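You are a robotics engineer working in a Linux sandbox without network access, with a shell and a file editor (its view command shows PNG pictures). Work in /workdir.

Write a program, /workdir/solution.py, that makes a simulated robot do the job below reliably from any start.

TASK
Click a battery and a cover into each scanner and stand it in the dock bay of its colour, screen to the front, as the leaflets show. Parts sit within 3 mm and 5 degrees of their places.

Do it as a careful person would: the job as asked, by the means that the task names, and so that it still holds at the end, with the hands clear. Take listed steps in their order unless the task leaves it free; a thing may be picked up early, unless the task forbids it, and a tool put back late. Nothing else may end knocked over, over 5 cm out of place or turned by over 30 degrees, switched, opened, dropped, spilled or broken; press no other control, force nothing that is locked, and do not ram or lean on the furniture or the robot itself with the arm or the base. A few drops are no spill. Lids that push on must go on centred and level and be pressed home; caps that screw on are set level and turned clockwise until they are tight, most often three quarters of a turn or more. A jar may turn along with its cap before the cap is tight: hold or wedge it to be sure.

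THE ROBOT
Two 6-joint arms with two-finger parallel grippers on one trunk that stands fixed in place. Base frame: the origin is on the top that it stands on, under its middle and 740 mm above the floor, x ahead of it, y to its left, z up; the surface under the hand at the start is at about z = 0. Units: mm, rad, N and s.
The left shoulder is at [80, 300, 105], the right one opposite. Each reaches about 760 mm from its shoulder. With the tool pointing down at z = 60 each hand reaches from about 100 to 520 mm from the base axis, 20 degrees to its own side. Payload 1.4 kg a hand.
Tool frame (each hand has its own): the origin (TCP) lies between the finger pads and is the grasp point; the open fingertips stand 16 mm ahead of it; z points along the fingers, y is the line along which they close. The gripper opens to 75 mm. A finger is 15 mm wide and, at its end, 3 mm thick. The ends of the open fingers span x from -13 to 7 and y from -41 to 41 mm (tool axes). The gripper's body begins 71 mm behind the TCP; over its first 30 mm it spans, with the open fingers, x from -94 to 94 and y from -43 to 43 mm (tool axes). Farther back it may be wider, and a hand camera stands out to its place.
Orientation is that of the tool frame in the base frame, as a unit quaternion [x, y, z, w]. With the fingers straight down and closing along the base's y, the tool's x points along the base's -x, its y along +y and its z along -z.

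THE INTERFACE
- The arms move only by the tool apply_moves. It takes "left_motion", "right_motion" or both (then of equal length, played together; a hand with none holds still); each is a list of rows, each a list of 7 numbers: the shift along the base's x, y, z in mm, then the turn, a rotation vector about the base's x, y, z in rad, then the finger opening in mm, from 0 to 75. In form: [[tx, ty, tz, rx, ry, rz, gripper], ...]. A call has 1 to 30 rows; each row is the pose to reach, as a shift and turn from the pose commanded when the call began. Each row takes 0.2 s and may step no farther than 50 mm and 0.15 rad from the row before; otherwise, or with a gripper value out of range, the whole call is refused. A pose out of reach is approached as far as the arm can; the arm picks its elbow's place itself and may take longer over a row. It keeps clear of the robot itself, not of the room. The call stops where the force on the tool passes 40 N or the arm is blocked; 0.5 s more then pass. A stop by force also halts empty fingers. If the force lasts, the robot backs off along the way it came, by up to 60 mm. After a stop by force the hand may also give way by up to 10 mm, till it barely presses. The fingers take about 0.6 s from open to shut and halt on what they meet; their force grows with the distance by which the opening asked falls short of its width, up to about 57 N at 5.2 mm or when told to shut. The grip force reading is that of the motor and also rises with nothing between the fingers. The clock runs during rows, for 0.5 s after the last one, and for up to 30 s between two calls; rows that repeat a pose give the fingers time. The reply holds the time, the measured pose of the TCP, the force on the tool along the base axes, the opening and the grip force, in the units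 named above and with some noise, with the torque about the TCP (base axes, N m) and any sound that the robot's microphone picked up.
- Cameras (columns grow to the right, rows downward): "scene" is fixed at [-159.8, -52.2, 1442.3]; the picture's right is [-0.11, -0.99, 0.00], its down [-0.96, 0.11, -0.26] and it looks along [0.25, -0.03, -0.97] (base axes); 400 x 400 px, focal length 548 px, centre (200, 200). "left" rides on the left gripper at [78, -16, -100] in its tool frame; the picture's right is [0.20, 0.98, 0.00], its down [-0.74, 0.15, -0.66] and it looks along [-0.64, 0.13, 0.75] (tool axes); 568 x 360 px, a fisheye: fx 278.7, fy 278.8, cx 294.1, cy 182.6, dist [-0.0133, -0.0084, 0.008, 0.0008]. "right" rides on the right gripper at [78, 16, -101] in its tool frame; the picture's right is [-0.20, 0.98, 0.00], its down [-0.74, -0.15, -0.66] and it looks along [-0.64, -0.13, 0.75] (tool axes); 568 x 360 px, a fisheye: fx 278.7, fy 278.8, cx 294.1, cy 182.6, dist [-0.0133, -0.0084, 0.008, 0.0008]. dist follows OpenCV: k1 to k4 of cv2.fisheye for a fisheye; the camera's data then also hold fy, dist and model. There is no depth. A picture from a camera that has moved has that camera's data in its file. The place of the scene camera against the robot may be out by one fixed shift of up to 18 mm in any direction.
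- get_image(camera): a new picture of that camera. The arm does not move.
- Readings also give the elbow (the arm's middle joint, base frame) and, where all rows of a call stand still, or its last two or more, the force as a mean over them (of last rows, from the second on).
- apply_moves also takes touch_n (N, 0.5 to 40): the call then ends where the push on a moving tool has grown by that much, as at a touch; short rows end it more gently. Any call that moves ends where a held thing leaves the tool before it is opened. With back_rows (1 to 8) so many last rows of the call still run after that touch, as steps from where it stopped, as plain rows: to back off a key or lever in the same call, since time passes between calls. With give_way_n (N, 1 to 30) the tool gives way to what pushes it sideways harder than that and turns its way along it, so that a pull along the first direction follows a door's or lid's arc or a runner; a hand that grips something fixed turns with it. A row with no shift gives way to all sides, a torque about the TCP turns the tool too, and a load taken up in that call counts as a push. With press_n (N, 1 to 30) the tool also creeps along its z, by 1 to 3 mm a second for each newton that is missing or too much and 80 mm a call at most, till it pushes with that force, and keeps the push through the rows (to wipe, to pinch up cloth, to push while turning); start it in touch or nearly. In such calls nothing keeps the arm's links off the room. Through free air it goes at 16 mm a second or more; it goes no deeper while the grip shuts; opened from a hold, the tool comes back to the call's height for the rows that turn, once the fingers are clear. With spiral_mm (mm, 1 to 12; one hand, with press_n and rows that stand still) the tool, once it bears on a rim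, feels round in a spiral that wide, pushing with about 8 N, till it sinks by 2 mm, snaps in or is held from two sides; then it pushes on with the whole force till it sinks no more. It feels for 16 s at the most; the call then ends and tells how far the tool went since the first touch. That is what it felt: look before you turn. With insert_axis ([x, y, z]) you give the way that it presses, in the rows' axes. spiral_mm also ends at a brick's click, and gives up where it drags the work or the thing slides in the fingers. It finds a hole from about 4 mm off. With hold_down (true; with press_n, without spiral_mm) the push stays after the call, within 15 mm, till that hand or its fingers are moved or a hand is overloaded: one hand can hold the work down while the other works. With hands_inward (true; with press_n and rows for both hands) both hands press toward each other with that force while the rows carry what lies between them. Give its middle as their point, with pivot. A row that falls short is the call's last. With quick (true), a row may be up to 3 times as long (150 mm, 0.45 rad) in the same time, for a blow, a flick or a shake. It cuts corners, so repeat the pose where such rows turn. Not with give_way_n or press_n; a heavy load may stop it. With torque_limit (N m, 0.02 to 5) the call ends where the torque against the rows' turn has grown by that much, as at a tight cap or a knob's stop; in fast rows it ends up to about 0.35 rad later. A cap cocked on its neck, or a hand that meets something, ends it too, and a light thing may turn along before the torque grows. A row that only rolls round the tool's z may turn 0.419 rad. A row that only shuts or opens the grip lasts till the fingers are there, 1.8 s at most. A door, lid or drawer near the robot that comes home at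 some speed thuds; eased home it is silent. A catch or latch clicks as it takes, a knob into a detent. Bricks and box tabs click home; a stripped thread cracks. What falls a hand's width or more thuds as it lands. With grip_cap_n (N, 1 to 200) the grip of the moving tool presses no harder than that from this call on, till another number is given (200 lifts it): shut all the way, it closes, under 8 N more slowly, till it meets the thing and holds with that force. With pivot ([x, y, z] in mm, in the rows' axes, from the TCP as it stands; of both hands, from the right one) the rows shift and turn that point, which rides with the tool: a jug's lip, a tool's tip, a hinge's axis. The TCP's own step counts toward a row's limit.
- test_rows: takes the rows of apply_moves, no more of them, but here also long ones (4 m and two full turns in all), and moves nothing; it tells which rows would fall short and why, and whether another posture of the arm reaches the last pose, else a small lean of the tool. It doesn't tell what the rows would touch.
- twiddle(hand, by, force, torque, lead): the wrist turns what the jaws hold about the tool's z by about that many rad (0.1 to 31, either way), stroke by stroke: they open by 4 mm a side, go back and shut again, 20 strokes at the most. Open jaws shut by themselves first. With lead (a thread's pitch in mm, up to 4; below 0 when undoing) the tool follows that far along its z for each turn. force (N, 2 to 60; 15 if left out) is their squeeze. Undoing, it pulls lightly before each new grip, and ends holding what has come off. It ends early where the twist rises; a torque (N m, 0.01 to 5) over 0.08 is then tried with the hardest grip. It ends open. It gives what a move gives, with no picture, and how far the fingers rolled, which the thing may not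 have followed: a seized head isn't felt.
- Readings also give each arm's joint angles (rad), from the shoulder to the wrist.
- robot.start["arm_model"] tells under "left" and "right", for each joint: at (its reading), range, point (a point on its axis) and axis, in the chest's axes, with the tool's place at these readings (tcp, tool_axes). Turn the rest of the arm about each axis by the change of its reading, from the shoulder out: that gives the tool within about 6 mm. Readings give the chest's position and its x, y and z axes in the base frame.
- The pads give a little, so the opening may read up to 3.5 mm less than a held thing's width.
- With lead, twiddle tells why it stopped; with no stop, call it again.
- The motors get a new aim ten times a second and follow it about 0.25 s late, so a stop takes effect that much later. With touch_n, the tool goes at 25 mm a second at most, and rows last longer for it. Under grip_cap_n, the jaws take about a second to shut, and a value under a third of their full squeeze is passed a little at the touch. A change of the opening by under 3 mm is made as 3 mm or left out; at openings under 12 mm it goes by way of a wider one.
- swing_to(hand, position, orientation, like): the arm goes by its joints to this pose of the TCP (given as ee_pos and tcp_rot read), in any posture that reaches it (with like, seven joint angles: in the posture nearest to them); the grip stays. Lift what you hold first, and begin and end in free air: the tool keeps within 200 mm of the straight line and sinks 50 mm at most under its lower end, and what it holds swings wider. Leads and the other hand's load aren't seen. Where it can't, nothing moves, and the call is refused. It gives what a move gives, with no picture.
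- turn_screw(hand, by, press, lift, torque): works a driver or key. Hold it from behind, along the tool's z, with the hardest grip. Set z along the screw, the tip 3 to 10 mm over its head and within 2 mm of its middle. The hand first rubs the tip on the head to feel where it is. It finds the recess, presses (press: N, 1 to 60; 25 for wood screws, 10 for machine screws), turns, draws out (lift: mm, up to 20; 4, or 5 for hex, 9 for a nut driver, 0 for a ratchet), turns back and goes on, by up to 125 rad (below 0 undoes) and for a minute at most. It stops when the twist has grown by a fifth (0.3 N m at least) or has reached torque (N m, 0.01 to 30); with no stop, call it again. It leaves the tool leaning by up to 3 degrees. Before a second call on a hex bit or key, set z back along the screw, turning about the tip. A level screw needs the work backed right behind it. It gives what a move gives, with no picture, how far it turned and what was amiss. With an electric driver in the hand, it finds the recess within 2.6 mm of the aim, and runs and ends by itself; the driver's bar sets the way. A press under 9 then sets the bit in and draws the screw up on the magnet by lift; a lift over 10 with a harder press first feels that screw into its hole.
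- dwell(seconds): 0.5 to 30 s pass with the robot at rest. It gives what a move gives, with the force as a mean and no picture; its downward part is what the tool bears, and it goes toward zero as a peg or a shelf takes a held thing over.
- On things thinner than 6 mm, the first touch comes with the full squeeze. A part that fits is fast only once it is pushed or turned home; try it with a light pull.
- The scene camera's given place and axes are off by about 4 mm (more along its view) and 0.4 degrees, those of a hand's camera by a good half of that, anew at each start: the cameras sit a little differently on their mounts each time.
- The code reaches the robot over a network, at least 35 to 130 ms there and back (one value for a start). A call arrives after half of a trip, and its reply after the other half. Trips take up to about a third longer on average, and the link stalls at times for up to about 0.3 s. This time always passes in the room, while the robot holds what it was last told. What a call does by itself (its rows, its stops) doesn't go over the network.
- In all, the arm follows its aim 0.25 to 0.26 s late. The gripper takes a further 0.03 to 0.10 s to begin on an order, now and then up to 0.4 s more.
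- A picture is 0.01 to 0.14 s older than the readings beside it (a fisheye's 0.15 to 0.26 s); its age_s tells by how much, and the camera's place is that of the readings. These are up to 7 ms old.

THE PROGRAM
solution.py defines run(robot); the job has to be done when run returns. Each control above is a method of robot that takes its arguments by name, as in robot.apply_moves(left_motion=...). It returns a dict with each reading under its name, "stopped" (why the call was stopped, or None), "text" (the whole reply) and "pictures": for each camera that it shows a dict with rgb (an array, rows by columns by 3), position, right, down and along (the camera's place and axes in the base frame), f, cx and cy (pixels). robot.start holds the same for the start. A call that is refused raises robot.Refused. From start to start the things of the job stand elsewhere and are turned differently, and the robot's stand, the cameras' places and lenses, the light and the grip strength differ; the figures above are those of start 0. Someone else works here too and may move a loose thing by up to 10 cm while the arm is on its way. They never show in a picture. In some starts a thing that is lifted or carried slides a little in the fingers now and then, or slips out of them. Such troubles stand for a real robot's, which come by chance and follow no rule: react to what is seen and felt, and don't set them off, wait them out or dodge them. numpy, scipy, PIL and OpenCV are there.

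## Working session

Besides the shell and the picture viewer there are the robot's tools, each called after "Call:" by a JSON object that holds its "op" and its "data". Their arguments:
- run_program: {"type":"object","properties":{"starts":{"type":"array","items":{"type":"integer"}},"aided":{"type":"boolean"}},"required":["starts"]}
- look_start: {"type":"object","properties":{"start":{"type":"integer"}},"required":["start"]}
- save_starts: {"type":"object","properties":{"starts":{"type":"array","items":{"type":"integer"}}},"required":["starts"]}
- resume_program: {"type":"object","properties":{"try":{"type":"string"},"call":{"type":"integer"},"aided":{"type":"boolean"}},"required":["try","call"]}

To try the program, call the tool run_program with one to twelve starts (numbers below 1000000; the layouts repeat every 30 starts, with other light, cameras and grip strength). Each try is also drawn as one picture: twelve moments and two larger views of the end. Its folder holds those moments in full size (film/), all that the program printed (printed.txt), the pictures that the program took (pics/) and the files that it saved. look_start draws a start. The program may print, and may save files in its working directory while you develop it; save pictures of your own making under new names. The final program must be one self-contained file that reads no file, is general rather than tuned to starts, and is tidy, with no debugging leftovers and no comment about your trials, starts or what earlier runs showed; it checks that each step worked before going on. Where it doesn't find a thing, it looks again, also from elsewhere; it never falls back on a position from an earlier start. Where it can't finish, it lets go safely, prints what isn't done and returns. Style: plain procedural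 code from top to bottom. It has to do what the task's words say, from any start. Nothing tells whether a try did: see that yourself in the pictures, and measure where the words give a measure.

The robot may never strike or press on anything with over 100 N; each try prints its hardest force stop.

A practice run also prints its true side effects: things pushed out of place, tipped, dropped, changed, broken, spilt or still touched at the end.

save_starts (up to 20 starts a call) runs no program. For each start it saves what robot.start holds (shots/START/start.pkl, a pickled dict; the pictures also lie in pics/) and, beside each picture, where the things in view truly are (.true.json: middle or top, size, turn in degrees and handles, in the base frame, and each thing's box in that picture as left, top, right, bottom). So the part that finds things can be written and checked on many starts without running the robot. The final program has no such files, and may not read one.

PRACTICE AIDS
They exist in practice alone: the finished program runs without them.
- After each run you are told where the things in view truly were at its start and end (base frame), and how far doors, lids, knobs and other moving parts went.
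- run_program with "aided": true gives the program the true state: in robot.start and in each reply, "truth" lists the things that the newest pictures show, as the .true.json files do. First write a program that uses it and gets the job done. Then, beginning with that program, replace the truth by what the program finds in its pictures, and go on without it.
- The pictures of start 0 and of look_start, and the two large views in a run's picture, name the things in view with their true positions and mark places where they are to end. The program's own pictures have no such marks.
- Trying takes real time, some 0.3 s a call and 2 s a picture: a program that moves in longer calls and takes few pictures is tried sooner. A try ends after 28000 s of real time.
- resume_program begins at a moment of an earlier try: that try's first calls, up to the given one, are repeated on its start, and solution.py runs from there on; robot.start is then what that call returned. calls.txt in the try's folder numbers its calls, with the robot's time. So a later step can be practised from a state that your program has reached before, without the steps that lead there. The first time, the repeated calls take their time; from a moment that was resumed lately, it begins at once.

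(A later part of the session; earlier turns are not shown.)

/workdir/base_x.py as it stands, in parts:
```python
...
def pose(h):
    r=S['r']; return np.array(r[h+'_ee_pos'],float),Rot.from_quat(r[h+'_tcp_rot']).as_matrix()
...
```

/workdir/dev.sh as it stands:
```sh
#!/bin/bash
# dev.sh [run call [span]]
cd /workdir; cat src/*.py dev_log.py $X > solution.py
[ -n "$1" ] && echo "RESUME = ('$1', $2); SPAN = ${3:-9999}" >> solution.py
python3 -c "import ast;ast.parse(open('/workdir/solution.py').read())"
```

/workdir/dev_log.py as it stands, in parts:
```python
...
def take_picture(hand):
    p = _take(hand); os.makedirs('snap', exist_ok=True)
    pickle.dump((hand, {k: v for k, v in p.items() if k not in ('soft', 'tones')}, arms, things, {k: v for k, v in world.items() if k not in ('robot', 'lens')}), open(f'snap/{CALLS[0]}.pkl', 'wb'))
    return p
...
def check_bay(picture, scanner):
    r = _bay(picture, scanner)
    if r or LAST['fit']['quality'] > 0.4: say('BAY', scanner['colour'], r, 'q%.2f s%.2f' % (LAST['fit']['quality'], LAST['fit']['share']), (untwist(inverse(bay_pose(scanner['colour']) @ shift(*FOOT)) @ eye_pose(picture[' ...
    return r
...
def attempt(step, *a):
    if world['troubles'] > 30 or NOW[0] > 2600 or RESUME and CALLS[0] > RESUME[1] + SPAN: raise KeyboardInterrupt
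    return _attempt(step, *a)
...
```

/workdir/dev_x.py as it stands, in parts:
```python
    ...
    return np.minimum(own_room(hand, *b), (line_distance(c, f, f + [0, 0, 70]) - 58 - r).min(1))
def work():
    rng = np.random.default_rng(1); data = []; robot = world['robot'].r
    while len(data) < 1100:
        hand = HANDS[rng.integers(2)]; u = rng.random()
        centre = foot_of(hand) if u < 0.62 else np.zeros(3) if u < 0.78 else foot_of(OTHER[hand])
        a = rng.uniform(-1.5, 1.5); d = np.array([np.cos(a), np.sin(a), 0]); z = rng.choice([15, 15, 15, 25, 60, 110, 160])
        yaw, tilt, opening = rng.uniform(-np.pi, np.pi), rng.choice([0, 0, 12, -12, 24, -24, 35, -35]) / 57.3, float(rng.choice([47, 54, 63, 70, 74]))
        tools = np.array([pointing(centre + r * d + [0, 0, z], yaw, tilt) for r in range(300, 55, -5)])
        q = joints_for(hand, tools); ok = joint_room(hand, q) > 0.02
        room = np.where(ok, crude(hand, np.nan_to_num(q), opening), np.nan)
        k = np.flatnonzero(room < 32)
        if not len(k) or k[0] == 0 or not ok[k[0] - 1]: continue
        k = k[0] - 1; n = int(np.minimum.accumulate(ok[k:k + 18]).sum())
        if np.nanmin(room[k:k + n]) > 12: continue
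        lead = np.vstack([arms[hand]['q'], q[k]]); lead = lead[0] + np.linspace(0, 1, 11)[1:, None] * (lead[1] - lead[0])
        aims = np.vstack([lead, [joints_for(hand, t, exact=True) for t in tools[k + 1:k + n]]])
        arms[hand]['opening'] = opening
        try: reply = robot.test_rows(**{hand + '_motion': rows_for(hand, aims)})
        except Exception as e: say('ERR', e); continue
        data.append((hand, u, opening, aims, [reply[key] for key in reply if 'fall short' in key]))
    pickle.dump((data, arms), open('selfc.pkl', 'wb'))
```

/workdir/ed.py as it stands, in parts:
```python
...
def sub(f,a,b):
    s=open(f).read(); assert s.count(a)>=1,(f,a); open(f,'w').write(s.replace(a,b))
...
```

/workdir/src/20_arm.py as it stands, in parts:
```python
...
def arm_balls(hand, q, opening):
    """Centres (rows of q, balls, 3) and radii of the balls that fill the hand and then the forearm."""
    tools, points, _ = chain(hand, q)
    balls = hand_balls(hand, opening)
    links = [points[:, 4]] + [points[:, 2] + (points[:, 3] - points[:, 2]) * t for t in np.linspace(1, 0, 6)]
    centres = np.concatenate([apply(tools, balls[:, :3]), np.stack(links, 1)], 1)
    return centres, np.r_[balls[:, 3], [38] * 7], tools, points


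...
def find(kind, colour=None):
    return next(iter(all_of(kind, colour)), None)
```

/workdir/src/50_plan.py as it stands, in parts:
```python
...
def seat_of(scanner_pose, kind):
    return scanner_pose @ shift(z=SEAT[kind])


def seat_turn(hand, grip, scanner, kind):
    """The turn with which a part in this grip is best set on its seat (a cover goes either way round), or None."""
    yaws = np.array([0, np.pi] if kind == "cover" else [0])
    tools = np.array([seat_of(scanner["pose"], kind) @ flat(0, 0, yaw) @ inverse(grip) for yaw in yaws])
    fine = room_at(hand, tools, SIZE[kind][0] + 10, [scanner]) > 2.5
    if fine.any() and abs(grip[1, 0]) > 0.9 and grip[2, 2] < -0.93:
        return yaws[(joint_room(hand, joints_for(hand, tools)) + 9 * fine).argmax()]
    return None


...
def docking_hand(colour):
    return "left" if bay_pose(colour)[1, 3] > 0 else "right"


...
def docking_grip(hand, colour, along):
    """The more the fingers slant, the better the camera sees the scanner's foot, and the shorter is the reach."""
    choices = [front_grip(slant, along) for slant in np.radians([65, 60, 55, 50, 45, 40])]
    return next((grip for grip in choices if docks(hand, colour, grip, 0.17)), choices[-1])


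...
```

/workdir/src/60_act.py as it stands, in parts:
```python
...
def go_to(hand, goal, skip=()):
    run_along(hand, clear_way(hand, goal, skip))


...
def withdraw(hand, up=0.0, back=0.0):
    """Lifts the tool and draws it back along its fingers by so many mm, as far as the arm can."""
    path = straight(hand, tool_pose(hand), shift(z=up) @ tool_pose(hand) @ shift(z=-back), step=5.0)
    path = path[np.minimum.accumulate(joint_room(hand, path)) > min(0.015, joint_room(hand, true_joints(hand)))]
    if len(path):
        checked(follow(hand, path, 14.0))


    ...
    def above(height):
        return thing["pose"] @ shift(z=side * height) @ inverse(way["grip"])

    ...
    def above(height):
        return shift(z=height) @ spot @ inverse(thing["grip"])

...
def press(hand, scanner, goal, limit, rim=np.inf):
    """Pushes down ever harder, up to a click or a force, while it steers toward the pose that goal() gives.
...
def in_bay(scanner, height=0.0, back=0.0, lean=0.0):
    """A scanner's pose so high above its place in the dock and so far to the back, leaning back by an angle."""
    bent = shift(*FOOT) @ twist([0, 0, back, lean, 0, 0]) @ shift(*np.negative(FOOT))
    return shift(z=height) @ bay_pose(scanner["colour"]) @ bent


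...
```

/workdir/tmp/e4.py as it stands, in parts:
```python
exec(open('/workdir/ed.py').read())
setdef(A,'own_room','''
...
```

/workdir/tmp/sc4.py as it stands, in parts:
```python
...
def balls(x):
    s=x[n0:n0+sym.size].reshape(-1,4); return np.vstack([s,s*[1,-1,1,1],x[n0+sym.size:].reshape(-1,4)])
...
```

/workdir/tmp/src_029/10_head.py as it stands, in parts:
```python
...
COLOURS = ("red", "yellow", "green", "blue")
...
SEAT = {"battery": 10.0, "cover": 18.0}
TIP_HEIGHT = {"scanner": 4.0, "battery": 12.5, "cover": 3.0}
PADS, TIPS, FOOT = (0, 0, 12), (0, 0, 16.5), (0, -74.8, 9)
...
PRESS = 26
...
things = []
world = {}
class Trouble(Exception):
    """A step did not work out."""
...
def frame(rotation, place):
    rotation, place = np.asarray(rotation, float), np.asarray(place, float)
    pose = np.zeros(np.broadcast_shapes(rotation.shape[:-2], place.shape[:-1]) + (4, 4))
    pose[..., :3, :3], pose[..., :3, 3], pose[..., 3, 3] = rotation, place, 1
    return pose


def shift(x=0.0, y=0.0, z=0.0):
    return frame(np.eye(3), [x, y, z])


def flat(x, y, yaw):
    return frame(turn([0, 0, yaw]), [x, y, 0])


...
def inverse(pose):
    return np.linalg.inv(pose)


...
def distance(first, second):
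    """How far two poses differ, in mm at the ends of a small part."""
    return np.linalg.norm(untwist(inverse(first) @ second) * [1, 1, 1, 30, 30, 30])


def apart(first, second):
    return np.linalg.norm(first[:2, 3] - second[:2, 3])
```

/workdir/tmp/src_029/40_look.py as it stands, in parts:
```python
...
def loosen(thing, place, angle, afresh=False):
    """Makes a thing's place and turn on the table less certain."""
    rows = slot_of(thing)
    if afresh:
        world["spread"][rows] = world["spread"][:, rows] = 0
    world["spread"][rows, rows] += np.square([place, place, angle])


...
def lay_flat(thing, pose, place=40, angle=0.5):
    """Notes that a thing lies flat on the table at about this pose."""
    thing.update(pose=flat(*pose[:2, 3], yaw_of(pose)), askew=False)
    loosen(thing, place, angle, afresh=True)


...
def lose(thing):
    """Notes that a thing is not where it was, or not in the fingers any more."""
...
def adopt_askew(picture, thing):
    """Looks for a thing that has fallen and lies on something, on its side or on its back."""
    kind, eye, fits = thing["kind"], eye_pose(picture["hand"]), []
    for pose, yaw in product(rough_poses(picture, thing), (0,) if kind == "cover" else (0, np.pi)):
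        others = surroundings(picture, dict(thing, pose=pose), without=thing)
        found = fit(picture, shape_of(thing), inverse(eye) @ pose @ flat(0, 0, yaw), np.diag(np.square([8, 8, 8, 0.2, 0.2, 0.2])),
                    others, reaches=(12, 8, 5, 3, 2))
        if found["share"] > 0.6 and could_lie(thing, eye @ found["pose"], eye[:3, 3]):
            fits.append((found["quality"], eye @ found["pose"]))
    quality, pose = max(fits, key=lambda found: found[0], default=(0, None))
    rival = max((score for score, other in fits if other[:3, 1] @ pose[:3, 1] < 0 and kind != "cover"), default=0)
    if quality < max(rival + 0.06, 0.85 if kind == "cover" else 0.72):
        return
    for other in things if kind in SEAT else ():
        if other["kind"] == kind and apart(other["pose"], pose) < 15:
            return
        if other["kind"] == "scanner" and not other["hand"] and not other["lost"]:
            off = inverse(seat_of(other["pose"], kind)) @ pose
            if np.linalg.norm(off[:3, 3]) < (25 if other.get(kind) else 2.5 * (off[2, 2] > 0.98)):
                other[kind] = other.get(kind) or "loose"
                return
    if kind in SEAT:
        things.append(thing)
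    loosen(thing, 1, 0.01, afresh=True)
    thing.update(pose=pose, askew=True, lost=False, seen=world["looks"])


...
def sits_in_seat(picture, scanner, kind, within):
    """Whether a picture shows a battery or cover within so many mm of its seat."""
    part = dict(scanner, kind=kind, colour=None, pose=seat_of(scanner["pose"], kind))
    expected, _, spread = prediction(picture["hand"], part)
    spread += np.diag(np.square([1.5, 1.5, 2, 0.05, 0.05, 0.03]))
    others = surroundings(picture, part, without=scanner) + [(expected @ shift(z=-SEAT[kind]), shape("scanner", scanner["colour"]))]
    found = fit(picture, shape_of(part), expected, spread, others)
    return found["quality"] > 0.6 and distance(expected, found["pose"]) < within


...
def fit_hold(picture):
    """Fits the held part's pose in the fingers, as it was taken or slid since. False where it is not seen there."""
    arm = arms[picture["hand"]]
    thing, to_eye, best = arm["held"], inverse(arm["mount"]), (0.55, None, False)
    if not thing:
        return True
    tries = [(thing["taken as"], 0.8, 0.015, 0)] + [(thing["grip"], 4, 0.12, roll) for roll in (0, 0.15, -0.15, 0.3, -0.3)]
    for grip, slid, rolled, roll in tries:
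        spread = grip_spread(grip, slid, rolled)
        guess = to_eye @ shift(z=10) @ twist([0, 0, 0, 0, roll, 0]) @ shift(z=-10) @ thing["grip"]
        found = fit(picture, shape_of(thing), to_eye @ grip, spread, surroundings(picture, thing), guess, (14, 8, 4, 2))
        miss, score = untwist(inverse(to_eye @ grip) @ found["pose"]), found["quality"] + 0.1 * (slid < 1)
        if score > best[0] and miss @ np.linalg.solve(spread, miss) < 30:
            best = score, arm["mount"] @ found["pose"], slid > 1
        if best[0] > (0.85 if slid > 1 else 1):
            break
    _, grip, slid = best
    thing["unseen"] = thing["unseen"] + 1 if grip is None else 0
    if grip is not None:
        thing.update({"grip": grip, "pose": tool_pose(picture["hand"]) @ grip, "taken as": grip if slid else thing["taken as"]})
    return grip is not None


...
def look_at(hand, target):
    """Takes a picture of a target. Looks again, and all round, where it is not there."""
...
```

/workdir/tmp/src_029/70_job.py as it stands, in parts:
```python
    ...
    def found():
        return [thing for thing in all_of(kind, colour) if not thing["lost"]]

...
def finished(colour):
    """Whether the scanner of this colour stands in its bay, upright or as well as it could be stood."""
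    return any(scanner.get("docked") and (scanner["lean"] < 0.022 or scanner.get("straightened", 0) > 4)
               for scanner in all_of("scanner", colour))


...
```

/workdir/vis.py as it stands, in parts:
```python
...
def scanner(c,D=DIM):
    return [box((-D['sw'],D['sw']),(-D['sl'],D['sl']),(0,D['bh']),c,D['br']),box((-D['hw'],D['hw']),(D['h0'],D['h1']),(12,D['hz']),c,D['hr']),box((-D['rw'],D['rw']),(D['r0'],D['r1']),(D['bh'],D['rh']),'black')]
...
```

```bash
cd /workdir && cat src/60_act.py; cat dev_log.py
```

```text
# ---------------------------------------------------------------- searching

def park(hand):
    """Takes a hand out of the other's way. Returns whether it had to move."""
    home = pointing([255, SIDE[hand] * 315, 165], 0, 0.1)
    away = distance(tool_pose(hand), home) > 30
    if away:
        run_along(hand, plan_way(hand, home))
    return away


def clear_way(hand, goal, skip=()):
    """A path to a tool pose, or None. First parks the other hand where that is near or in the way."""
    other = OTHER[hand]
    if apart(tool_pose(other), goal) < 300 or SIDE[other] * tool_pose(other)[1, 3] < 150 and SIDE[hand] * goal[1, 3] < 200:
        park(other)
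    path = plan_way(hand, goal, skip)
    return plan_way(hand, goal, skip) if path is None and park(other) else path


def go_to(hand, goal, skip=()):
    run_along(hand, clear_way(hand, goal, skip))


def covered_by(hand, tools, cells):
    """For tool poses, which points on the table their camera shows well."""
    seen = apply(inverse(tools @ arms[hand]["mount"]), cells)
    column, row = np.moveaxis(project(world["lens"][hand], seen), -1, 0)
    return (seen[..., 2] > 0) & (np.abs(column - 290) < 205) & (row > 35) & (row < 140) & (np.linalg.norm(seen, axis=-1) < 400)


def search(done, near=None):
    """Looks from the places that show the most of the table not yet seen, till done() holds."""
    cells = table_spots(range(70, 521, 25), range(-600, 601, 25), [0])[:, :3, 3]
    unseen = np.ones(len(cells))
    if near is not None:
        unseen = 0.01 + np.exp(-0.5 * (np.linalg.norm(cells[:, :2] - near[:2, 3], axis=1) / 80) ** 2)
    spots = table_spots(range(180, 381, 50), range(-520, 521, 65), range(-140, 141, 35))
    views = np.vstack([spots @ pointing([0, 0, height]) for height in (150, 120)])
    fresh = {hand: joint_room(hand, joints_for(hand, views)) > 0.07 for hand in HANDS}
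    shown = {hand: covered_by(hand, views, cells) for hand in HANDS}
    for _ in range(24 if near is None else 10):
        if done():
            return True
        dock = find("dock")
        worth = unseen * (np.abs(cells[:, 1] - (dock["pose"][1, 3] if dock else 0)) < (470 if dock else 300))
        worth[cells[:, 0] > 380] *= 1 if dock else 3
        worth[cells[:, 0] > 480] *= near is not None
        options = []
        for hand in HANDS:
            usable = np.flatnonzero(fresh[hand] & (SIDE[hand] * views[:, 1, 3] > -20))
            q = joints_for(hand, views[usable])
            clear = clearance(hand, q, 75, partner=False) > 15
            gains = shown[hand][usable] @ worth * clear / (1 + 0.12 * np.abs(q - true_joints(hand)).max(1))
            options += zip(gains, [hand] * len(gains), usable)
        _, hand, best = max(options)
        fresh[hand][best % len(spots)::len(spots)] = False
        if arms[hand]["opening"] < 75 and not arms[hand]["held"]:
            set_fingers(hand, 75)
        path = clear_way(hand, views[best])
        if path is not None:
            run_along(hand, path)
            look_around(hand)
            unseen[shown[hand][best]] *= 0.15
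    return done()


# ---------------------------------------------------------------- handling

def servo(hand, target, goal, within, tries=4, point=PADS, height=0.3):
    """Looks and corrects till the tool is within some mm of the pose that goal() gives. Height counts by that share."""
    matters = np.array([1, 1, height, 30, 30, 30])
    for _ in range(tries):
        look_at(hand, target)
        miss = np.linalg.norm(matters * miss_of(hand, goal(), point))
        if miss < within:
            return
        if miss > 25:
            raise Trouble("the %s has moved" % target["kind"])
        if miss > 5:
            checked(slide(hand, goal()))
        nudge(hand, goal(), 0.75 * within, point, matters)
    if np.linalg.norm(matters * miss_of(hand, goal(), point)) > 1.5 + within:
        raise Trouble("the %s hand does not get to its place" % hand)


def close_on(hand, thing, width):
    """Shuts the fingers and, if they hold the thing, ties it to the hand."""
    grip = inverse(tool_pose(hand)) @ thing["pose"]
    set_fingers(hand, 0)
    if abs(arms[hand]["gap"] - width + 1.5) > 4:
        set_fingers(hand, min(75, width + 18))
        raise Trouble("the fingers missed the %s" % thing["kind"])
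    across = max((sign * grip[:3, k] for k in (0, 1) for sign in (1, -1)), key=lambda axis: axis[1])
    grip = frame(turn(np.cross(across, [0, 1, 0])), [0, 0, 0]) @ grip
    grip = shift(y=-apply(grip, [[0, 0, 10]])[0, 1]) @ grip
    thing.update({"hand": hand, "grip": grip, "taken as": grip, "width": width, "unseen": 0})
    arms[hand]["held"] = thing


def let_go(hand, opening):
    thing = arms[hand]["held"]
    relax(hand)
    thing["hand"] = arms[hand]["held"] = None
    set_fingers(hand, opening)
    return thing


def withdraw(hand, up=0.0, back=0.0):
    """Lifts the tool and draws it back along its fingers by so many mm, as far as the arm can."""
    path = straight(hand, tool_pose(hand), shift(z=up) @ tool_pose(hand) @ shift(z=-back), step=5.0)
    path = path[np.minimum.accumulate(joint_room(hand, path)) > min(0.015, joint_room(hand, true_joints(hand)))]
    if len(path):
        checked(follow(hand, path, 14.0))


def pick_up(hand, thing, way):
    side = -np.sign(way["grip"][2, 2])
    over = SIZE[thing["kind"]][2] + 7 - TIP_HEIGHT[thing["kind"]]

    def above(height):
        return thing["pose"] @ shift(z=side * height) @ inverse(way["grip"])

    world["snags"].append(above(0))
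    thing["failures"] += 1
    go_to(hand, above(42))
    set_fingers(hand, way["opening"])
    look_around(hand)
    if not any(thing is other for other in things):
        raise Trouble("the %s is not where it was" % thing["kind"])
    servo(hand, thing, lambda: above(38), 3)
    if room_at(hand, above(0), way["opening"], [thing])[0] < 1 or not accepted(hand, straight(hand, above(35), above(-2))):
        raise Trouble("the %s cannot be taken as planned" % thing["kind"])
    if way["opening"] < way["width"] + 15 or thing["askew"]:
        checked(slide(hand, above(over + 3)))
        servo(hand, thing, lambda: above(over), 1.5, tries=3)
    checked(slide(hand, above(0)))
    servo(hand, thing, lambda: above(0), 1.5, tries=3, height=0.8 if thing["kind"] == "battery" else 0.55)
    close_on(hand, thing, way["width"])
    world["snags"].pop()
    thing.update(failures=0, askew=False)
    withdraw(hand, up=35)
    check_hold(take_picture(hand))


def put_down(hand, spot):
    thing = arms[hand]["held"]

    def above(height):
        return shift(z=height) @ spot @ inverse(thing["grip"])

    world["snags"].append(above(0))
    go_to(hand, above(35), [thing])
    look_around(hand)
    if room_on_table(thing, spot[None])[0] < 3:
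        raise Trouble("the place for the %s is no longer free" % thing["kind"])
    checked(slide(hand, above(8)))
    checked(slide(hand, above(-3), 4.0, free=False))
    if tool_pose(hand)[2, 3] > above(9)[2, 3]:
        raise Trouble("something lies under the %s" % thing["kind"])
    world["snags"].pop()
    let_go(hand, min(75, thing["width"] + 14))
    lay_flat(thing, thing["pose"], 2.5, 0.04)
    withdraw(hand, up=40)
    look_at(hand, thing)


def lay_aside(hand):
    """Lays what a hand holds on a free spot nearby."""
    thing = arms[hand]["held"]
    if thing["kind"] == "scanner" and from_front(thing):
        about = end_for_end(thing["grip"])
        hand_over(hand, thing, grip_for("scanner", np.pi / 2, 0, held_at(thing["grip"] @ about) - 44) @ about)
        hand = OTHER[hand]
    spots = table_spots(range(170, 381, 30), range(-420, 421, 30), range(0, 360, 20))
    spots = spots[(room_on_table(thing, spots) > 20) & (joint_room(hand, joints_for(hand, spots @ inverse(thing["grip"]))) > 0.15)]
    spots = spots[np.argsort([distance(spot, thing["pose"]) for spot in spots])[:200]]
    spots = spots[room_at(hand, spots @ inverse(thing["grip"]), thing["width"] + 14) > 5]
    if not len(spots):
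        raise Trouble("there is no room to lay the %s down" % thing["kind"])
    risk = risk_at(hand, spots @ inverse(thing["grip"]))
    put_down(hand, spots[(risk + np.arange(len(spots)) / 20).argmin()])


def set_down(hand):
    """Lowers what a hand holds over a free spot till it touches, and lets go. It needs no view of the grip."""
    thing = arms[hand]["held"]
    spots = table_spots(range(200, 351, 30), SIDE[hand] * np.arange(0, 391, 30), range(-90, 91, 45))
    tools = spots @ pointing([0, 0, 130])
    fine = (joint_room(hand, joints_for(hand, tools)) > 0.1) & (room_at(hand, spots @ pointing([0, 0, 25]), 75) > 5)
    room = np.min([room_on_table(thing, spots @ flat(0, 0, yaw)) for yaw in (0, np.pi / 2)], 0)
    start = tools[(np.minimum(room, 40) + 99 * fine - [distance(tool, tool_pose(hand)) / 20 for tool in tools]).argmax()]
    go_to(hand, start)
    for depth in range(8, 140, 8):
        if slide(hand, shift(z=-depth) @ start, 4.0, free=False)["stopped"] or tool_pose(hand)[2, 3] > max(start[2, 3] - depth + 12, 0):
            break
        if tool_pose(hand)[2, 3] < 20:
            break
    if thing["hand"]:
        lose(let_go(hand, 75))
    withdraw(hand, up=60)


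def drag(thing):
    """With the fingertips on top of it, draws a thing that no grip fits to where it has more room, or lays it over."""
    middle, back = apply(thing["pose"], [[0, 0, SIZE[thing["kind"]][2] / 2]])[0], inverse(thing["pose"])
    top = middle + [0, 0, 200 - min(entry(piece, apply(back, [middle + [0, 0, 200]])[0], -back[None, :3, 2])[0] for piece in shape_of(thing))]
    leans = [pointing([0, 0, 0], yaw, tilt) for tilt in (0, 0.3, -0.3, 0.6, -0.6) for yaw in np.radians(range(-135, 181, 45))]
    tools = shift(*top) @ np.array(leans) @ shift(*np.negative(TIPS))
    hand, best = best_reach(tools, thing)
    steps = 50 * turn(np.outer(np.radians(range(0, 360, 30)), [0, 0, 1]))[:, :, 0]
    spots = frame(np.eye(3), steps) @ thing["pose"]
    worth = np.minimum(room_on_table(thing, spots), 30) - np.hypot(spots[:, 0, 3] - 270, spots[:, 1, 3] / 2) / 3
    worth += 999 * (room_at(hand, frame(np.eye(3), steps) @ tools[best], 0, [thing]) > 2) - steps @ thing["pose"][:3, 2]
    touch = back @ tools[best]
    go_to(hand, shift(z=35) @ tools[best], [thing])
    set_fingers(hand, 45)
    servo(hand, thing, lambda: shift(z=30) @ thing["pose"] @ touch, 3)
    set_fingers(hand, 0)
    checked(slide(hand, shift(z=5) @ thing["pose"] @ touch))
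    low = shift(z=-22) @ thing["pose"] @ touch
    thing["failures"] = 0
    lose(thing)
    follow(hand, np.vstack([straight(hand, tool_pose(hand), low), straight(hand, low, shift(*steps[worth.argmax()]) @ low)]), 6.0, free=False)
    withdraw(hand, up=45)
    set_fingers(hand, 75)


def press(hand, scanner, goal, limit, rim=np.inf):
    """Pushes down ever harder, up to a click or a force, while it steers toward the pose that goal() gives.

    Returns whether the tool was seen to be stuck on a rim of that height.
    """
    clicks, stuck = world["clicks"], False
    for _ in range(limit // 3):
        force = arms[hand]["force"][2]
        picture = take_picture(hand)
        if fit_hold(picture) and glance(picture, scanner):
            miss = miss_of(hand, goal(), PADS)
            aside, high = np.hypot(*miss[:2]), -miss[2]
            stuck = aside > 1.5 and high > rim - 1.5 or high > 0.6 * rim + 0.5
            if stuck and aside > 1.5 and force > 7:
                break
        if force > limit or push(hand, goal(), 4.0)["stopped"] or world["clicks"] > clicks:
            break
    relax(hand)
    return stuck and world["clicks"] == clicks


def fit_part(hand, part, scanner):
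    """Sets the held battery or cover on its seat and presses till it clicks."""
    kind = part["kind"]
    yaw = seat_turn(hand, part["grip"], scanner, kind)
    rim = {"battery": 9, "cover": 3}[kind]

    def above(height):
        return shift(z=height) @ seat_of(scanner["pose"], kind) @ flat(0, 0, yaw) @ inverse(part["grip"])

    go_to(hand, above(rim + 25))
    servo(hand, scanner, lambda: above(rim + 22), 3)
    for _ in range(4):
        checked(slide(hand, above(rim + 6)))
        servo(hand, scanner, lambda: above(rim + 4), 0.7, tries=5)
        clicks = world["clicks"]
        slide(hand, shift(z=above(rim - 5)[2, 3] - tool_pose(hand)[2, 3]) @ tool_pose(hand), 4.0, free=False)
        if world["clicks"] > clicks or not part["hand"] or not press(hand, scanner, lambda: above(0), PRESS, rim) or not part["hand"]:
            break
    else:
        raise Trouble("the %s does not go into its seat" % kind)
    scanner[kind] = "home" if world["clicks"] > clicks else "loose"
    if part["hand"]:
        forget(let_go(hand, part["width"] + 10))
    withdraw(hand, up=35)


def press_home(scanner, kind):
    """Presses with the fingertips on a battery or cover that lies in its seat but was not heard to click."""
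    def above(height, yaw):
        return scanner["pose"] @ pointing([0, 0, SEAT[kind] + SIZE[kind][2] + height], yaw) @ shift(*np.negative(TIPS))

    yaws = np.radians([90, -90, 0, 180])
    hand, best = best_reach(np.array([above(0, yaw) for yaw in yaws]), scanner)
    yaw = yaws[best]
    go_to(hand, above(35, yaw), [scanner])
    set_fingers(hand, 45)
    servo(hand, scanner, lambda: above(30, yaw), 3)
    if not sits_in_seat(take_picture(hand), scanner, kind, 7):
        scanner[kind], world["last seen"] = None, scanner["pose"]
        raise Trouble("the %s does not lie in its seat" % kind)
    set_fingers(hand, 0)
    checked(slide(hand, above(10, yaw)))
    servo(hand, scanner, lambda: above(9, yaw), 1.5)
    clicks = world["clicks"]
    checked(slide(hand, above(-4, yaw), 4.0, free=False))
    if world["clicks"] == clicks:
        press(hand, scanner, lambda: above(0, yaw), 33)
    withdraw(hand, up=35)
    set_fingers(hand, 75)
    look_at(hand, scanner)
    if world["clicks"] == clicks and not sits_in_seat(take_picture(hand), scanner, kind, 2):
        scanner[kind], world["last seen"] = None, scanner["pose"]
        raise Trouble("the %s does not click in" % kind)
    scanner[kind] = "home"


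def from_front(scanner):
    """Whether a held scanner is held from the screen side."""
    return scanner["grip"][2, 2] > 0


def hand_over(giver, scanner, grip):
    """Passes a scanner to the other hand, which takes it from the other side with this grip."""
    taker = OTHER[giver]
    behind, front = (taker, scanner["grip"]) if from_front(scanner) else (giver, grip)
    steeper = max(0.0, 0.7 - slant_of(front))
    shown = frame(turn([np.radians(60) + steeper / 2, 0, 0]), [0, 0, 135 + 80 * steeper]) @ end_for_end(front)

    def short(length):
        return scanner["pose"] @ inverse(grip) @ shift(z=-length)

    go_to(giver, flat(235, 0, np.pi * (behind == "left")) @ shown @ inverse(scanner["grip"]))
    check_hold(take_picture(giver))
    if abs(held_at(grip) - held_at(scanner["grip"])) < 37:
        raise Trouble("the scanner has slid in the fingers")
    set_fingers(taker, 75)
    run_along(taker, plan_way(taker, short(60)))
    servo(taker, scanner, lambda: short(50), 3)
    checked(slide(taker, short(0)))
    servo(taker, scanner, lambda: short(0), 1.5, tries=3)
    close_on(taker, scanner, scanner["width"])
    arms[giver]["held"] = None
    set_fingers(giver, 75)
    withdraw(giver, back=55)
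    check_hold(take_picture(taker))


def in_bay(scanner, height=0.0, back=0.0, lean=0.0):
    """A scanner's pose so high above its place in the dock and so far to the back, leaning back by an angle."""
    bent = shift(*FOOT) @ twist([0, 0, back, lean, 0, 0]) @ shift(*np.negative(FOOT))
    return shift(z=height) @ bay_pose(scanner["colour"]) @ bent


def stand_in_dock(hand, scanner):
    """Brings the held scanner's foot into the mouth of its bay, and stands it there."""
    dock, depth = find("dock"), BAY_TOP - BAY_FLOOR

    def above(height, back=0.0):
        return in_bay(scanner, height, back) @ inverse(scanner["grip"])

    go_to(hand, above(depth + 18, -50))
    look_at(hand, dock)
    checked(slide(hand, above(depth + 9)))
    servo(hand, dock, lambda: above(depth + 6), 1.3, point=apply(scanner["grip"], [FOOT])[0])
    for height in (depth - 8, 8):
        lower_in_bay(hand, scanner, height, 1)
    stand_upright(hand, scanner, WEIGHT)


def lower_in_bay(hand, scanner, height, back, lean=0.0):
    checked(slide(hand, in_bay(scanner, height, back, lean) @ inverse(scanner["grip"]), 6.0, free=False))
    look_at(hand, find("dock"))
    if scanner["pose"][2, 3] > in_bay(scanner, max(height, 0) + 6)[2, 3]:
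        raise Trouble("the scanner does not go into its bay")


def stand_upright(hand, scanner, weight):
    """Lets go of a scanner in its bay, where it tips back at the least jolt.

    So it is first rocked forward, which brings its foot to the back wall, and the joints shed the weight that they bore.
    """
    arm, lean = arms[hand], 0.0
    lower_in_bay(hand, scanner, -1, 4, -0.105)
    for _ in range(3):
        lower_in_bay(hand, scanner, -5, 4, lean)
        off = untwist(inverse(in_bay(scanner)) @ scanner["pose"])[3]
        if abs(off) < 0.009:
            break
        lean -= off
    for _ in range(2):
        if scanner["pose"][2, 3] > in_bay(scanner, 1.2)[2, 3]:
            push(hand, in_bay(scanner) @ inverse(scanner["grip"]), 2.0)
    eased = -jacobian(hand, true_joints(hand), scanner["pose"][:3, 3])[2] * weight / STIFFNESS
    command(hand, [arm["q"] + eased] * 3)
    arm["play"] = arm["play"] - eased
    if scanner["hand"]:
        let_go(hand, scanner["width"] + 11)
    withdraw(hand, back=60)
    if not check_bay(take_picture(hand), scanner):
        lose(scanner)
        raise Trouble("the scanner is not seen standing in its bay")


def straighten(scanner):
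    """Takes hold of a scanner that leans in its bay, and stands it again."""
    hand, dock = docking_hand(scanner["colour"]), find("dock")
    grip = docking_grip(hand, scanner["colour"], 30)

    def short(length):
        return in_bay(scanner, lean=scanner["lean"]) @ inverse(grip) @ shift(z=-length)

    scanner["straightened"] = scanner.get("straightened", 0) + 1
    go_to(hand, short(60))
    set_fingers(hand, 72)
    servo(hand, dock, lambda: short(45), 2.5)
    checked(slide(hand, short(0)))
    servo(hand, dock, lambda: short(0), 2, height=0.6)
    scanner.update(pose=in_bay(scanner, lean=scanner["lean"]))
    close_on(hand, scanner, SIZE["scanner"][0])
    scanner["docked"] = False
    check_hold(take_picture(hand))
    stand_upright(hand, scanner, 0.0)




# ---- dev hooks
import pickle, copy, time, traceback, os
np.set_printoptions(precision=2, suppress=True, linewidth=200)
OUT = open('out.txt', 'w', buffering=1); DEPTH = [0]; CALLS = [0]; NOW = [0.]; LAST = {}
T0 = time.time(); QLOG = []
def say(*a): _print(f'{CALLS[0]:4d} {NOW[0]:4.0f} {time.time() - T0:4.0f}', ' ' * DEPTH[0], *a, file=OUT)
_print = print
def print(*a):
    if a[0] != 'Trouble:': _print(*a, '| troubles', world['troubles'], 'calls', CALLS[0])
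def brief(a):
    if isinstance(a, dict): return (a.get('colour') or '') + a['kind'] + str(a['pose'][:2, 3].round()) if 'kind' in a else 'pic' if 'rgb' in a else 'way%.1f' % a.get('cost', 0)
    if isinstance(a, np.ndarray): return str(a[:3, 3].round()) if a.shape == (4, 4) else 'arr'
    return 'fn' if callable(a) else str(a)[:30] if not isinstance(a, (list, tuple)) else '[..]'
def truth_line(only=''):
    return ' '.join('%s(%.0f,%.0f,%.0f %d/%d)' % (t['name'].split()[-1][0], *t['centre'], t['yaw'], t.get('tilt') or 0) for t in LAST.get('truth', []) if 'trial' not in t['name'] and 'leaf' not in t['name'] and only in t['name'])
def traced(name, quiet=False):
    f = globals()[name]
    def g(*a, **k):
        if not quiet: say(name, *map(brief, a))
        DEPTH[0] += not quiet
        try: return f(*a, **k)
        except Exception as e:
            if not hasattr(e, 'said'):
                say('TROUBLE', e); e.said = 1
                if not isinstance(e, Trouble): say('Error', traceback.format_exc()); _print('BUG', repr(e))
                if 'truth' in LAST: say('truth', truth_line())
            raise
        finally: DEPTH[0] -= not quiet
    globals()[name] = g if name != 'search' else lambda done, near=None: done() or g(done, near)
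class Spy:
    def __init__(s, r): s.r = r; s.start = r.start; s.Refused = r.Refused
    def __getattr__(s, n):
        def f(**k):
            CALLS[0] += 1; r = getattr(s.r, n)(**k); NOW[0] = r.get('t', NOW[0])
            if 'truth' in r: LAST['truth'] = r['truth']
            if n == 'apply_moves':
                LAST['reply'] = r
                if r['stopped']: say('STOP', r['stopped'])
            for line in r['text'].split('\n'):
                if any(w in line.lower() for w in ('sound', 'click', 'thud', 'heard')) or n == 'apply_moves' and any(w in line for w in ('short', 'command', 'slid', 'reach')) and not r['stopped']: say('SOUND', line[:300])
            if n == 'test_rows':
                for key in r:
                    if 'fall short' in key: say('REFUSED', str(r[key])[:150])
            return r
        return f
_take = take_picture
def take_picture(hand):
    p = _take(hand); os.makedirs('snap', exist_ok=True)
    pickle.dump((hand, {k: v for k, v in p.items() if k not in ('soft', 'tones')}, arms, things, {k: v for k, v in world.items() if k not in ('robot', 'lens')}), open(f'snap/{CALLS[0]}.pkl', 'wb'))
    return p
_fit = fit
def fit(picture, pieces, expected, spread, others, guess=None, reaches=(10, 6, 3, 2)):
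    f = LAST['fit'] = _fit(picture, pieces, expected, spread, others, guess, reaches); QLOG.append(f); del QLOG[:-20]; return f
DEG = np.array([1, 1, 1, 57, 57, 57])
_glance = glance
def glance(picture, target):
    hand = picture['hand']; b = inverse(tool_pose(hand)) @ target['pose']
    try: return _glance(picture, target)
    finally: say('look', brief(target), 'q%.2f s%.2f' % (LAST['fit']['quality'], LAST['fit']['share']), 'change', (untwist(inverse(b) @ inverse(tool_pose(hand)) @ target['pose']) * DEG).round(1), status(hand, target))
def status(hand, target):
    h = arms[hand]['held']
    if not h or target['kind'] != 'dock' and h['kind'] not in SEAT: return ''
    seat = bay_pose(h['colour']) @ shift(*FOOT) if target['kind'] == 'dock' else seat_of(target['pose'], h['kind'])
    r = untwist(inverse(seat) @ h['pose'] @ shift(*FOOT if target['kind'] == 'dock' else ()))
    if abs(r[5]) > 2: r = untwist(inverse(seat @ flat(0, 0, np.pi)) @ h['pose'])
    return 'REL %s F %s' % ((r * DEG).round(1), arms[hand]['force'])
_hold = fit_hold
def fit_hold(picture):
    t = arms[picture['hand']]['held']
    if not t: return True
    b = t['grip']; QLOG.clear(); r = _hold(picture)
    say('hold', r, *['%.2f' % f['quality'] for f in QLOG], 'gap', arms[picture['hand']]['gap'], 'change', (untwist(inverse(b) @ t['grip']) * DEG).round(1)); return r
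_nudge = nudge
def nudge(hand, goal, within, point, m):
    d, c = np.linalg.norm(m * miss_of(hand, goal, point)), CALLS[0]; _nudge(hand, goal, within, point, m)
    say('nudge %.1f -> %.1f in %d' % (d, np.linalg.norm(m * miss_of(hand, goal, point)), CALLS[0] - c))
_survey = survey
def survey(picture):
    n = len(things); _survey(picture)
    say('survey', picture['hand'], n, '->', len(things), ''.join((t['colour'] or t['kind'].upper())[0] for t in things if t.get('seen') == world['looks']), 'missing', missing())
_askew = adopt_askew
def adopt_askew(picture, thing):
    _askew(picture, thing)
    if thing['askew']: say('ASKEW', thing['kind'], thing['colour'], (thing['pose'] @ shift(z=SIZE[thing['kind']][2] / 2))[:3, 3].round(), Rotation.from_matrix(thing['pose'][:3, :3]).as_euler('ZXY', True).round(), truth_line(thing['kind']))
for _n in 'go_to park servo pick_up put_down press_home close_on let_go fit_part hand_over stand_in_dock stand_upright straighten drag set_down take_up bring_to_middle fetch move lay_aside recover search'.split(): traced(_n)
traced('next_step', True)
_bay = check_bay
def check_bay(picture, scanner):
    r = _bay(picture, scanner)
    if r or LAST['fit']['quality'] > 0.4: say('BAY', scanner['colour'], r, 'q%.2f s%.2f' % (LAST['fit']['quality'], LAST['fit']['share']), (untwist(inverse(bay_pose(scanner['colour']) @ shift(*FOOT)) @ eye_pose(picture['hand']) @ LAST['fit']['pose'] @ shift(*FOOT)) * DEG).round(1), [(t['centre'][0], t.get('tilt')) for t in LAST.get('truth', []) if 'scanner' == t['name'].split()[-1] and abs(t['centre'][1] - bay_pose(scanner['colour'])[1, 3]) < 30 and t['centre'][2] > 60])
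    return r
_sits = sits_in_seat
def sits_in_seat(picture, scanner, kind, within):
    r = _sits(picture, scanner, kind, within); say('sits', kind, r, 'q%.2f s%.2f' % (LAST['fit']['quality'], LAST['fit']['share']), untwist(inverse(seat_of(scanner['pose'], kind)) @ eye_pose(picture['hand']) @ LAST['fit']['pose']) * DEG); return r
_attempt = attempt
def attempt(step, *a):
    if world['troubles'] > 30 or NOW[0] > 2600 or RESUME and CALLS[0] > RESUME[1] + SPAN: raise KeyboardInterrupt
    return _attempt(step, *a)
_run = run
RESUME = None; SPAN = 9999
def resume(robot, name, call):
    hand, p, a, t, w = pickle.load(open(f'/workdir/runs/{name}/snap/{call}.pkl', 'rb'))
    arms.update(a); things[:] = t; world.update(w); CALLS[0] = call
    for x in things:
        for k, v in dict(askew=False, failures=0, unseen=0, lean=0.0).items(): x.setdefault(k, v)
        if x['hand']: x.setdefault('taken as', x['grip'])
    world.update(robot=robot, lens={h: p for h in HANDS}, troubles=0)
    if 'experiment' in globals(): return experiment(hand)
    if arms[hand]['held']: fit_hold(take_picture(hand))
    work()
def run(robot):
    try: resume(Spy(robot), *RESUME) if RESUME else _run(Spy(robot))
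    except KeyboardInterrupt: _print('DEV ABORT')
    except Exception: traceback.print_exc(file=OUT); _print('CRASH')
    say('END', truth_line())
```

```bash
cd /workdir && grep -h " sits " runs/0[12]*/out.txt runs/029*/out.txt | sort -u | cut -c1-120 | head -50; for d in runs/029*; do echo $d $(grep -c press_home $d/out.txt) $(grep -c "SOUND.*snap" $d/out.txt) $(grep -c TROUBLE $d/out.txt); done; cat ed.py tr.sh lg.sh
```

```text
  73   90   80   sits battery True q0.97 s1.00 [ 0.02 -0.01  4.51  0.71  0.26  0.69]
 101  109  101   sits battery True q0.97 s1.00 [-0.49  0.09  4.97  0.34  0.45  0.67]
 160  183  180   sits cover True q0.95 s0.91 [ 0.26 -0.01  1.05  1.37 -0.94 -0.58]
 178  186  178   sits cover True q0.96 s0.89 [ 0.1  -0.45  1.12 -0.13 -0.44  0.19]
 238  270  347   sits battery True q0.97 s1.00 [ 0.05 -1.34  2.03 -1.08  0.76  0.59]
 268  300  379   sits battery False q0.95 s1.00 [ 0.11 -1.33  2.15 -1.06  0.69  0.65]
 281  312  389   sits battery True q0.97 s1.00 [ 0.18 -1.2   2.1  -0.98  0.59  0.63]
 308  339  419   sits battery False q0.95 s1.00 [ 0.13 -1.24  2.04 -0.97  0.62  0.69]
runs/029_start46 0 8 2
runs/029_start47 0 8 2
runs/029_start48 0 6 31
runs/029_start50 2 2 13
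runs/029_start51 0 8 2
runs/029_start53 0 8 1
runs/029_start54 0 8 3
runs/029_start55 0 8 1
runs/029_start56 0 8 5
runs/029_start57 0 8 6
runs/029_start58 0 8 2
runs/029_start59 0 8 2
H,A,C,L,P,X,J=['/workdir/src/'+n for n in '10_head.py 20_arm.py 30_cam.py 40_look.py 50_plan.py 60_act.py 70_job.py'.split()]
def sub(f,a,b):
    s=open(f).read(); assert s.count(a)>=1,(f,a); open(f,'w').write(s.replace(a,b))
def setdef(f,name,text):
    import re
    s=open(f).read(); i=s.index('def %s('%name); m=re.search(r'\n\n\n',s[i:]); j=i+m.start() if m else len(s.rstrip())
    open(f,'w').write(s[:i]+text.strip('\n')+s[j:])
#!/bin/bash
# tr.sh run from to  : compact log
awk -v a=$2 -v b=$3 '$1>=a && $1<=b' /workdir/runs/$1/out.txt | grep -v -E "${V:-nudge}" | sed -E 's/ +/ /g; s/^ ?([0-9]+) [0-9]+ [0-9]+/\1/; s/\. / /g; s/\.\]/]/g; s/; the commanded pose.*//' | cut -c1-${W:-170}
#!/bin/bash
for r in "$@"; do echo "== $r"; grep -E 'STOP|TROUBLE|Error|BAY|ASKEW|^ *[0-9]+ +[0-9]+ +[0-9]+ +(move|lay_aside|search|straighten|drag|set_down|take_up|press_home)|thud' /workdir/runs/$r/out.txt | grep -v -E "TROUBLE the move was stopped${V:+|$V}" | sed -E 's/ +/ /g; s/^ ?([0-9]+) [0-9]+ [0-9]+/\1/; s/\. / /g; s/\.\]/]/g; s/; the commanded pose.*//' | cut -c1-${W:-130} | head -${N:-40}; tail -1 /workdir/runs/$r/printed.txt; done
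```

```bash
cd /workdir && cat > tmp/e1.py <<'EOF'
exec(open('/workdir/ed.py').read())
sub(L, '''def sits_in_seat(picture, scanner, kind, within):''', '''def off_seat(seat, pose):
    """How far a part is from its seat, both in a camera's frame. Depth counts by half, as it is the least certain."""
    ray = seat[:3, 3] / np.linalg.norm(seat[:3, 3])
    return distance(seat, shift(*ray * (ray @ (seat - pose)[:3, 3]) / 2) @ pose)


def sits_in_seat(picture, scanner, kind, within):''')
sub(L, '''return found["quality"] > 0.6 and distance(expected, found["pose"]) < within''', '''return found["quality"] > 0.6 and off_seat(expected, found["pose"]) < within''')
sub(L, '''            off = inverse(seat_of(other["pose"], kind)) @ pose
            if np.linalg.norm(off[:3, 3]) < (25 if other.get(kind) else 2.5 * (off[2, 2] > 0.98)):
                other[kind] = other.get(kind) or "loose"
                return
    if kind in SEAT:
        things.append(thing)
    loosen(thing, 1, 0.01, afresh=True)
    thing.update(pose=pose, askew=True, lost=False, seen=world["looks"])
''', '''            seats = [seat_of(other["pose"], kind) @ flat(0, 0, yaw) for yaw in SEAT_TURNS[kind]]
            seated = min(off_seat(inverse(eye) @ seat, inverse(eye) @ pose) for seat in seats) < 2 + RIM[kind] / 4
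            if seated or other.get(kind) and apart(other["pose"], pose) < 25 and pose[2, 3] < SEAT[kind] + 12:
                other[kind] = other.get(kind) or "loose"
                return
    if kind in SEAT:
        things.append(thing)
    lay_flat(thing, pose, 1.5, 0.02)
    thing.update(lost=False, seen=world["looks"])
    if pose[2, 2] < 0.9985 or abs(pose[2, 3]) > 4:
        thing.update(pose=pose, askew=True)
''')
sub(H, '''TIP_HEIGHT =''', '''RIM = {"battery": 9.0, "cover": 3.0}
SEAT_TURNS = {"battery": (0,), "cover": (0, np.pi)}
TIP_HEIGHT =''')
sub(P, '''yaws = np.array([0, np.pi] if kind == "cover" else [0])''', '''yaws = SEAT_TURNS[kind]''')
sub(X, '''    kind = part["kind"]
    yaw = seat_turn(hand, part["grip"], scanner, kind)
    rim = {"battery": 9, "cover": 3}[kind]
''', '''    kind = part["kind"]
    yaw, rim = seat_turn(hand, part["grip"], scanner, kind), RIM[kind]
''')
sub(L, '(0, 0.15, -0.15, 0.3, -0.3)]', '(0, 0.15, -0.15, 0.3, -0.3, 0.45, -0.45)]')
sub(X, '''sits_in_seat(take_picture(hand), scanner, kind, 7)''', '''sits_in_seat(take_picture(hand), scanner, kind, 5.5)''')
sub(X, '''    yaw = yaws[best]
    go_to(hand, above(35, yaw), [scanner])''', '''    yaw = yaws[best]
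    world["snags"].append(above(0, yaw))
    go_to(hand, above(35, yaw), [scanner])''')
sub(X, '''        press(hand, scanner, lambda: above(0, yaw), 33)
''', '''        press(hand, scanner, lambda: above(0, yaw), PRESS + 8)
    world["snags"].pop()
''')
sub(X, '''    touch = back @ tools[best]
''', '''    touch = back @ tools[best]
    world["snags"].append(tools[best])
''')
sub(X, '''    thing["failures"] = 0
    lose(thing)
''', '''    world["snags"].pop()
    thing["failures"] = 0
    lose(thing)
''')
sub(A, '''np.r_[balls[:, 3], [38] * 7]''', '''np.r_[balls[:, 3], 48, 44, [38] * 5]''')
sub(X, '''def straighten(scanner):''', '''def inspect(scanner):
    """Looks once more whether a docked scanner still stands in its bay, and how it leans."""
    hand = docking_hand(scanner["colour"])
    go_to(hand, in_bay(scanner) @ inverse(docking_grip(hand, scanner["colour"], 30)) @ shift(z=-65))
    look_at(hand, find("dock"))
    expect_in_bay(hand, scanner)


def straighten(scanner):''')
sub(X, '''    withdraw(hand, back=60)
    if not check_bay(take_picture(hand), scanner):
        lose(scanner)
        raise Trouble("the scanner is not seen standing in its bay")
''', '''    withdraw(hand, back=60)
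    expect_in_bay(hand, scanner)


def expect_in_bay(hand, scanner):
    if not any(check_bay(take_picture(hand), scanner) for _ in range(2)):
        scanner["docked"] = False
        lose(scanner)
        raise Trouble("the scanner is not seen standing in its bay")
''')
sub(J, 'scanner["lean"] < 0.022', 'scanner["lean"] < 0.03')
sub(J, '''def work():
    for colour in COLOURS:
        patience = world["troubles"] + 20
        for _ in range(60):
            if not finished(colour) and world["troubles"] < patience:
                attempt(next_step, colour)
''', '''def complete(colour):
    """Works at the scanner of this colour till it is finished, or till too much has gone wrong."""
    patience = world["troubles"] + 20
    for _ in range(60):
        if not finished(colour) and world["troubles"] < patience:
            attempt(next_step, colour)


def work():
    for colour in COLOURS:
        complete(colour)
    for colour in COLOURS:
        if finished(colour):
            attempt(inspect, find("scanner", colour))
        complete(colour)
''')
sub('/workdir/dev_log.py', 'stand_upright straighten', 'stand_upright inspect straighten')
EOF
python3 tmp/e1.py && ./dev.sh && cat tmp/sc5.py && cat off.py
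```

```text
exec(open('/workdir/off.py').read())
import re,os
ok=[];bad=[]
for r in sorted(glob.glob('/workdir/runs/029*')):
    Ls=open(r+'/out.txt').read().split('\n'); name=r.split('/')[-1]
    for i,l in enumerate(Ls):
        if 'cannot be taken as planned' in l or ' close_on ' in l and 'scanner' not in l:
            c=int(l.split()[0]); c=max(k for k in range(c-4,c+1) if os.path.exists(f'{r}/snap/{k}.pkl'))
            p=load_snap(name,c); h=p['hand']
            t=tool_pose(h) if 'close_on' in l else world['snags'][-1]
            v=own_room(h,joints_for(h,t[None]))[0]
            (ok if 'close_on' in l else bad).append(round(v))
print('ok',sorted(ok)[:25]); print('bad',sorted(bad))
for s in range(30):
    load_layout(s); out=[]
    for t in things:
        if t['kind'] in SEAT:
            p=picks(t)
            if not p or p[0][0]>4: out.append((t['kind'][0],t['pose'][:2,3].round().astype(int).tolist(),len(p),p and round(p[0][0],1).item()))
    if out: print(s,out)
"""offline helpers"""
import glob,pickle,json,sys,time
exec(''.join(open(f).read() for f in sorted(glob.glob('/workdir/src/*.py'))))
np.set_printoptions(precision=2,suppress=True,linewidth=170)
def truth(s):
    T=[]
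    for c in ('scene','left','right'):
        for t in json.load(open(f'/workdir/shots/{s%30}/pics/000_{c}.true.json'))['things']:
            k={'parcel scanner':'scanner','scanner battery':'battery','battery cover':'cover'}.get(t['name'])
            if k and not any(np.allclose(t['centre'],u[1]) for u in T): T.append((k,np.array(t['centre']),t['yaw']))
    return T
def overlay(picture,scale=2,only=None):
    im=cv2.resize((255*(picture['rgb']/255.)**.7).astype(np.uint8),None,fx=scale,fy=scale,interpolation=cv2.INTER_CUBIC)
    for t in things:
        o=outline(picture,shape_of(t),inverse(eye_pose(picture['hand']))@t['pose'],surroundings(picture,t))
        if len(o['points'])==0: continue
        f,q=match(picture,o,2)
        for uv,f,q in zip(o['pixels'],f,q):
            cv2.circle(im,tuple(((uv+.5)*scale*4-2).astype(int)),4,(0,255,0) if abs(f)<0.7 and q>.5 else (255,255,0) if abs(f)<1.3 and q>.5 else (255,0,255),-1,cv2.LINE_AA,2)
    return np.ascontiguousarray(im[::-1,::-1,::-1])
def tile(ims,cols,out):
    ims=list(ims)
    while len(ims)%cols: ims.append(ims[0]*0)
    cv2.imwrite(out,np.vstack([np.hstack(ims[r:r+cols]) for r in range(0,len(ims),cols)]))
def load_layout(s):
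    st=pickle.load(open(f'/workdir/shots/{s}/start.pkl','rb')); things.clear()
    world.update(spread=np.zeros((30+3*SLOTS,)*2),looks=0,snags=[])
    for h in HANDS: set_up_arm(h,st)
    T=truth(s); sc=sorted([t for t in T if t[0]=='scanner'],key=lambda t:-t[1][1])
    for t,c in zip(sc,('green','red','blue','yellow')): things.append(new_thing('scanner',c,flat(*t[1][:2],np.radians(t[2]))))
    for t in T:
        if t[0]!='scanner': things.append(new_thing(t[0],None,flat(*t[1][:2],np.radians(t[2]))))
    L={tuple(t['centre']) for c in ('scene','left','right') for t in json.load(open(f'/workdir/shots/{s}/pics/000_{c}.true.json'))['things'] if t['name']=='leaflet'}
    m=np.mean(list(L),0); things.append(new_thing('dock',None,flat(411 if m[0]<580 else 465,m[1],-np.pi/2)))
    return st

def load_snap(run,call):
    hand,p,a,t,w=pickle.load(open(f'/workdir/runs/{run}/snap/{call}.pkl','rb'))
    arms.clear(); arms.update(a); things[:]=t; world.setdefault('snags',[]); world.update(w)
    soft=cv2.GaussianBlur(p['rgb'].astype(np.float32),(0,0),0.6)
    return dict(p,soft=soft,tones=tones(soft))
_ls=load_snap
def load_snap(run,call):
    p=_ls(run,call)
    for t in things: t.setdefault('askew',False); t.setdefault('failures',0); t.setdefault('unseen',0)
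    return p
```

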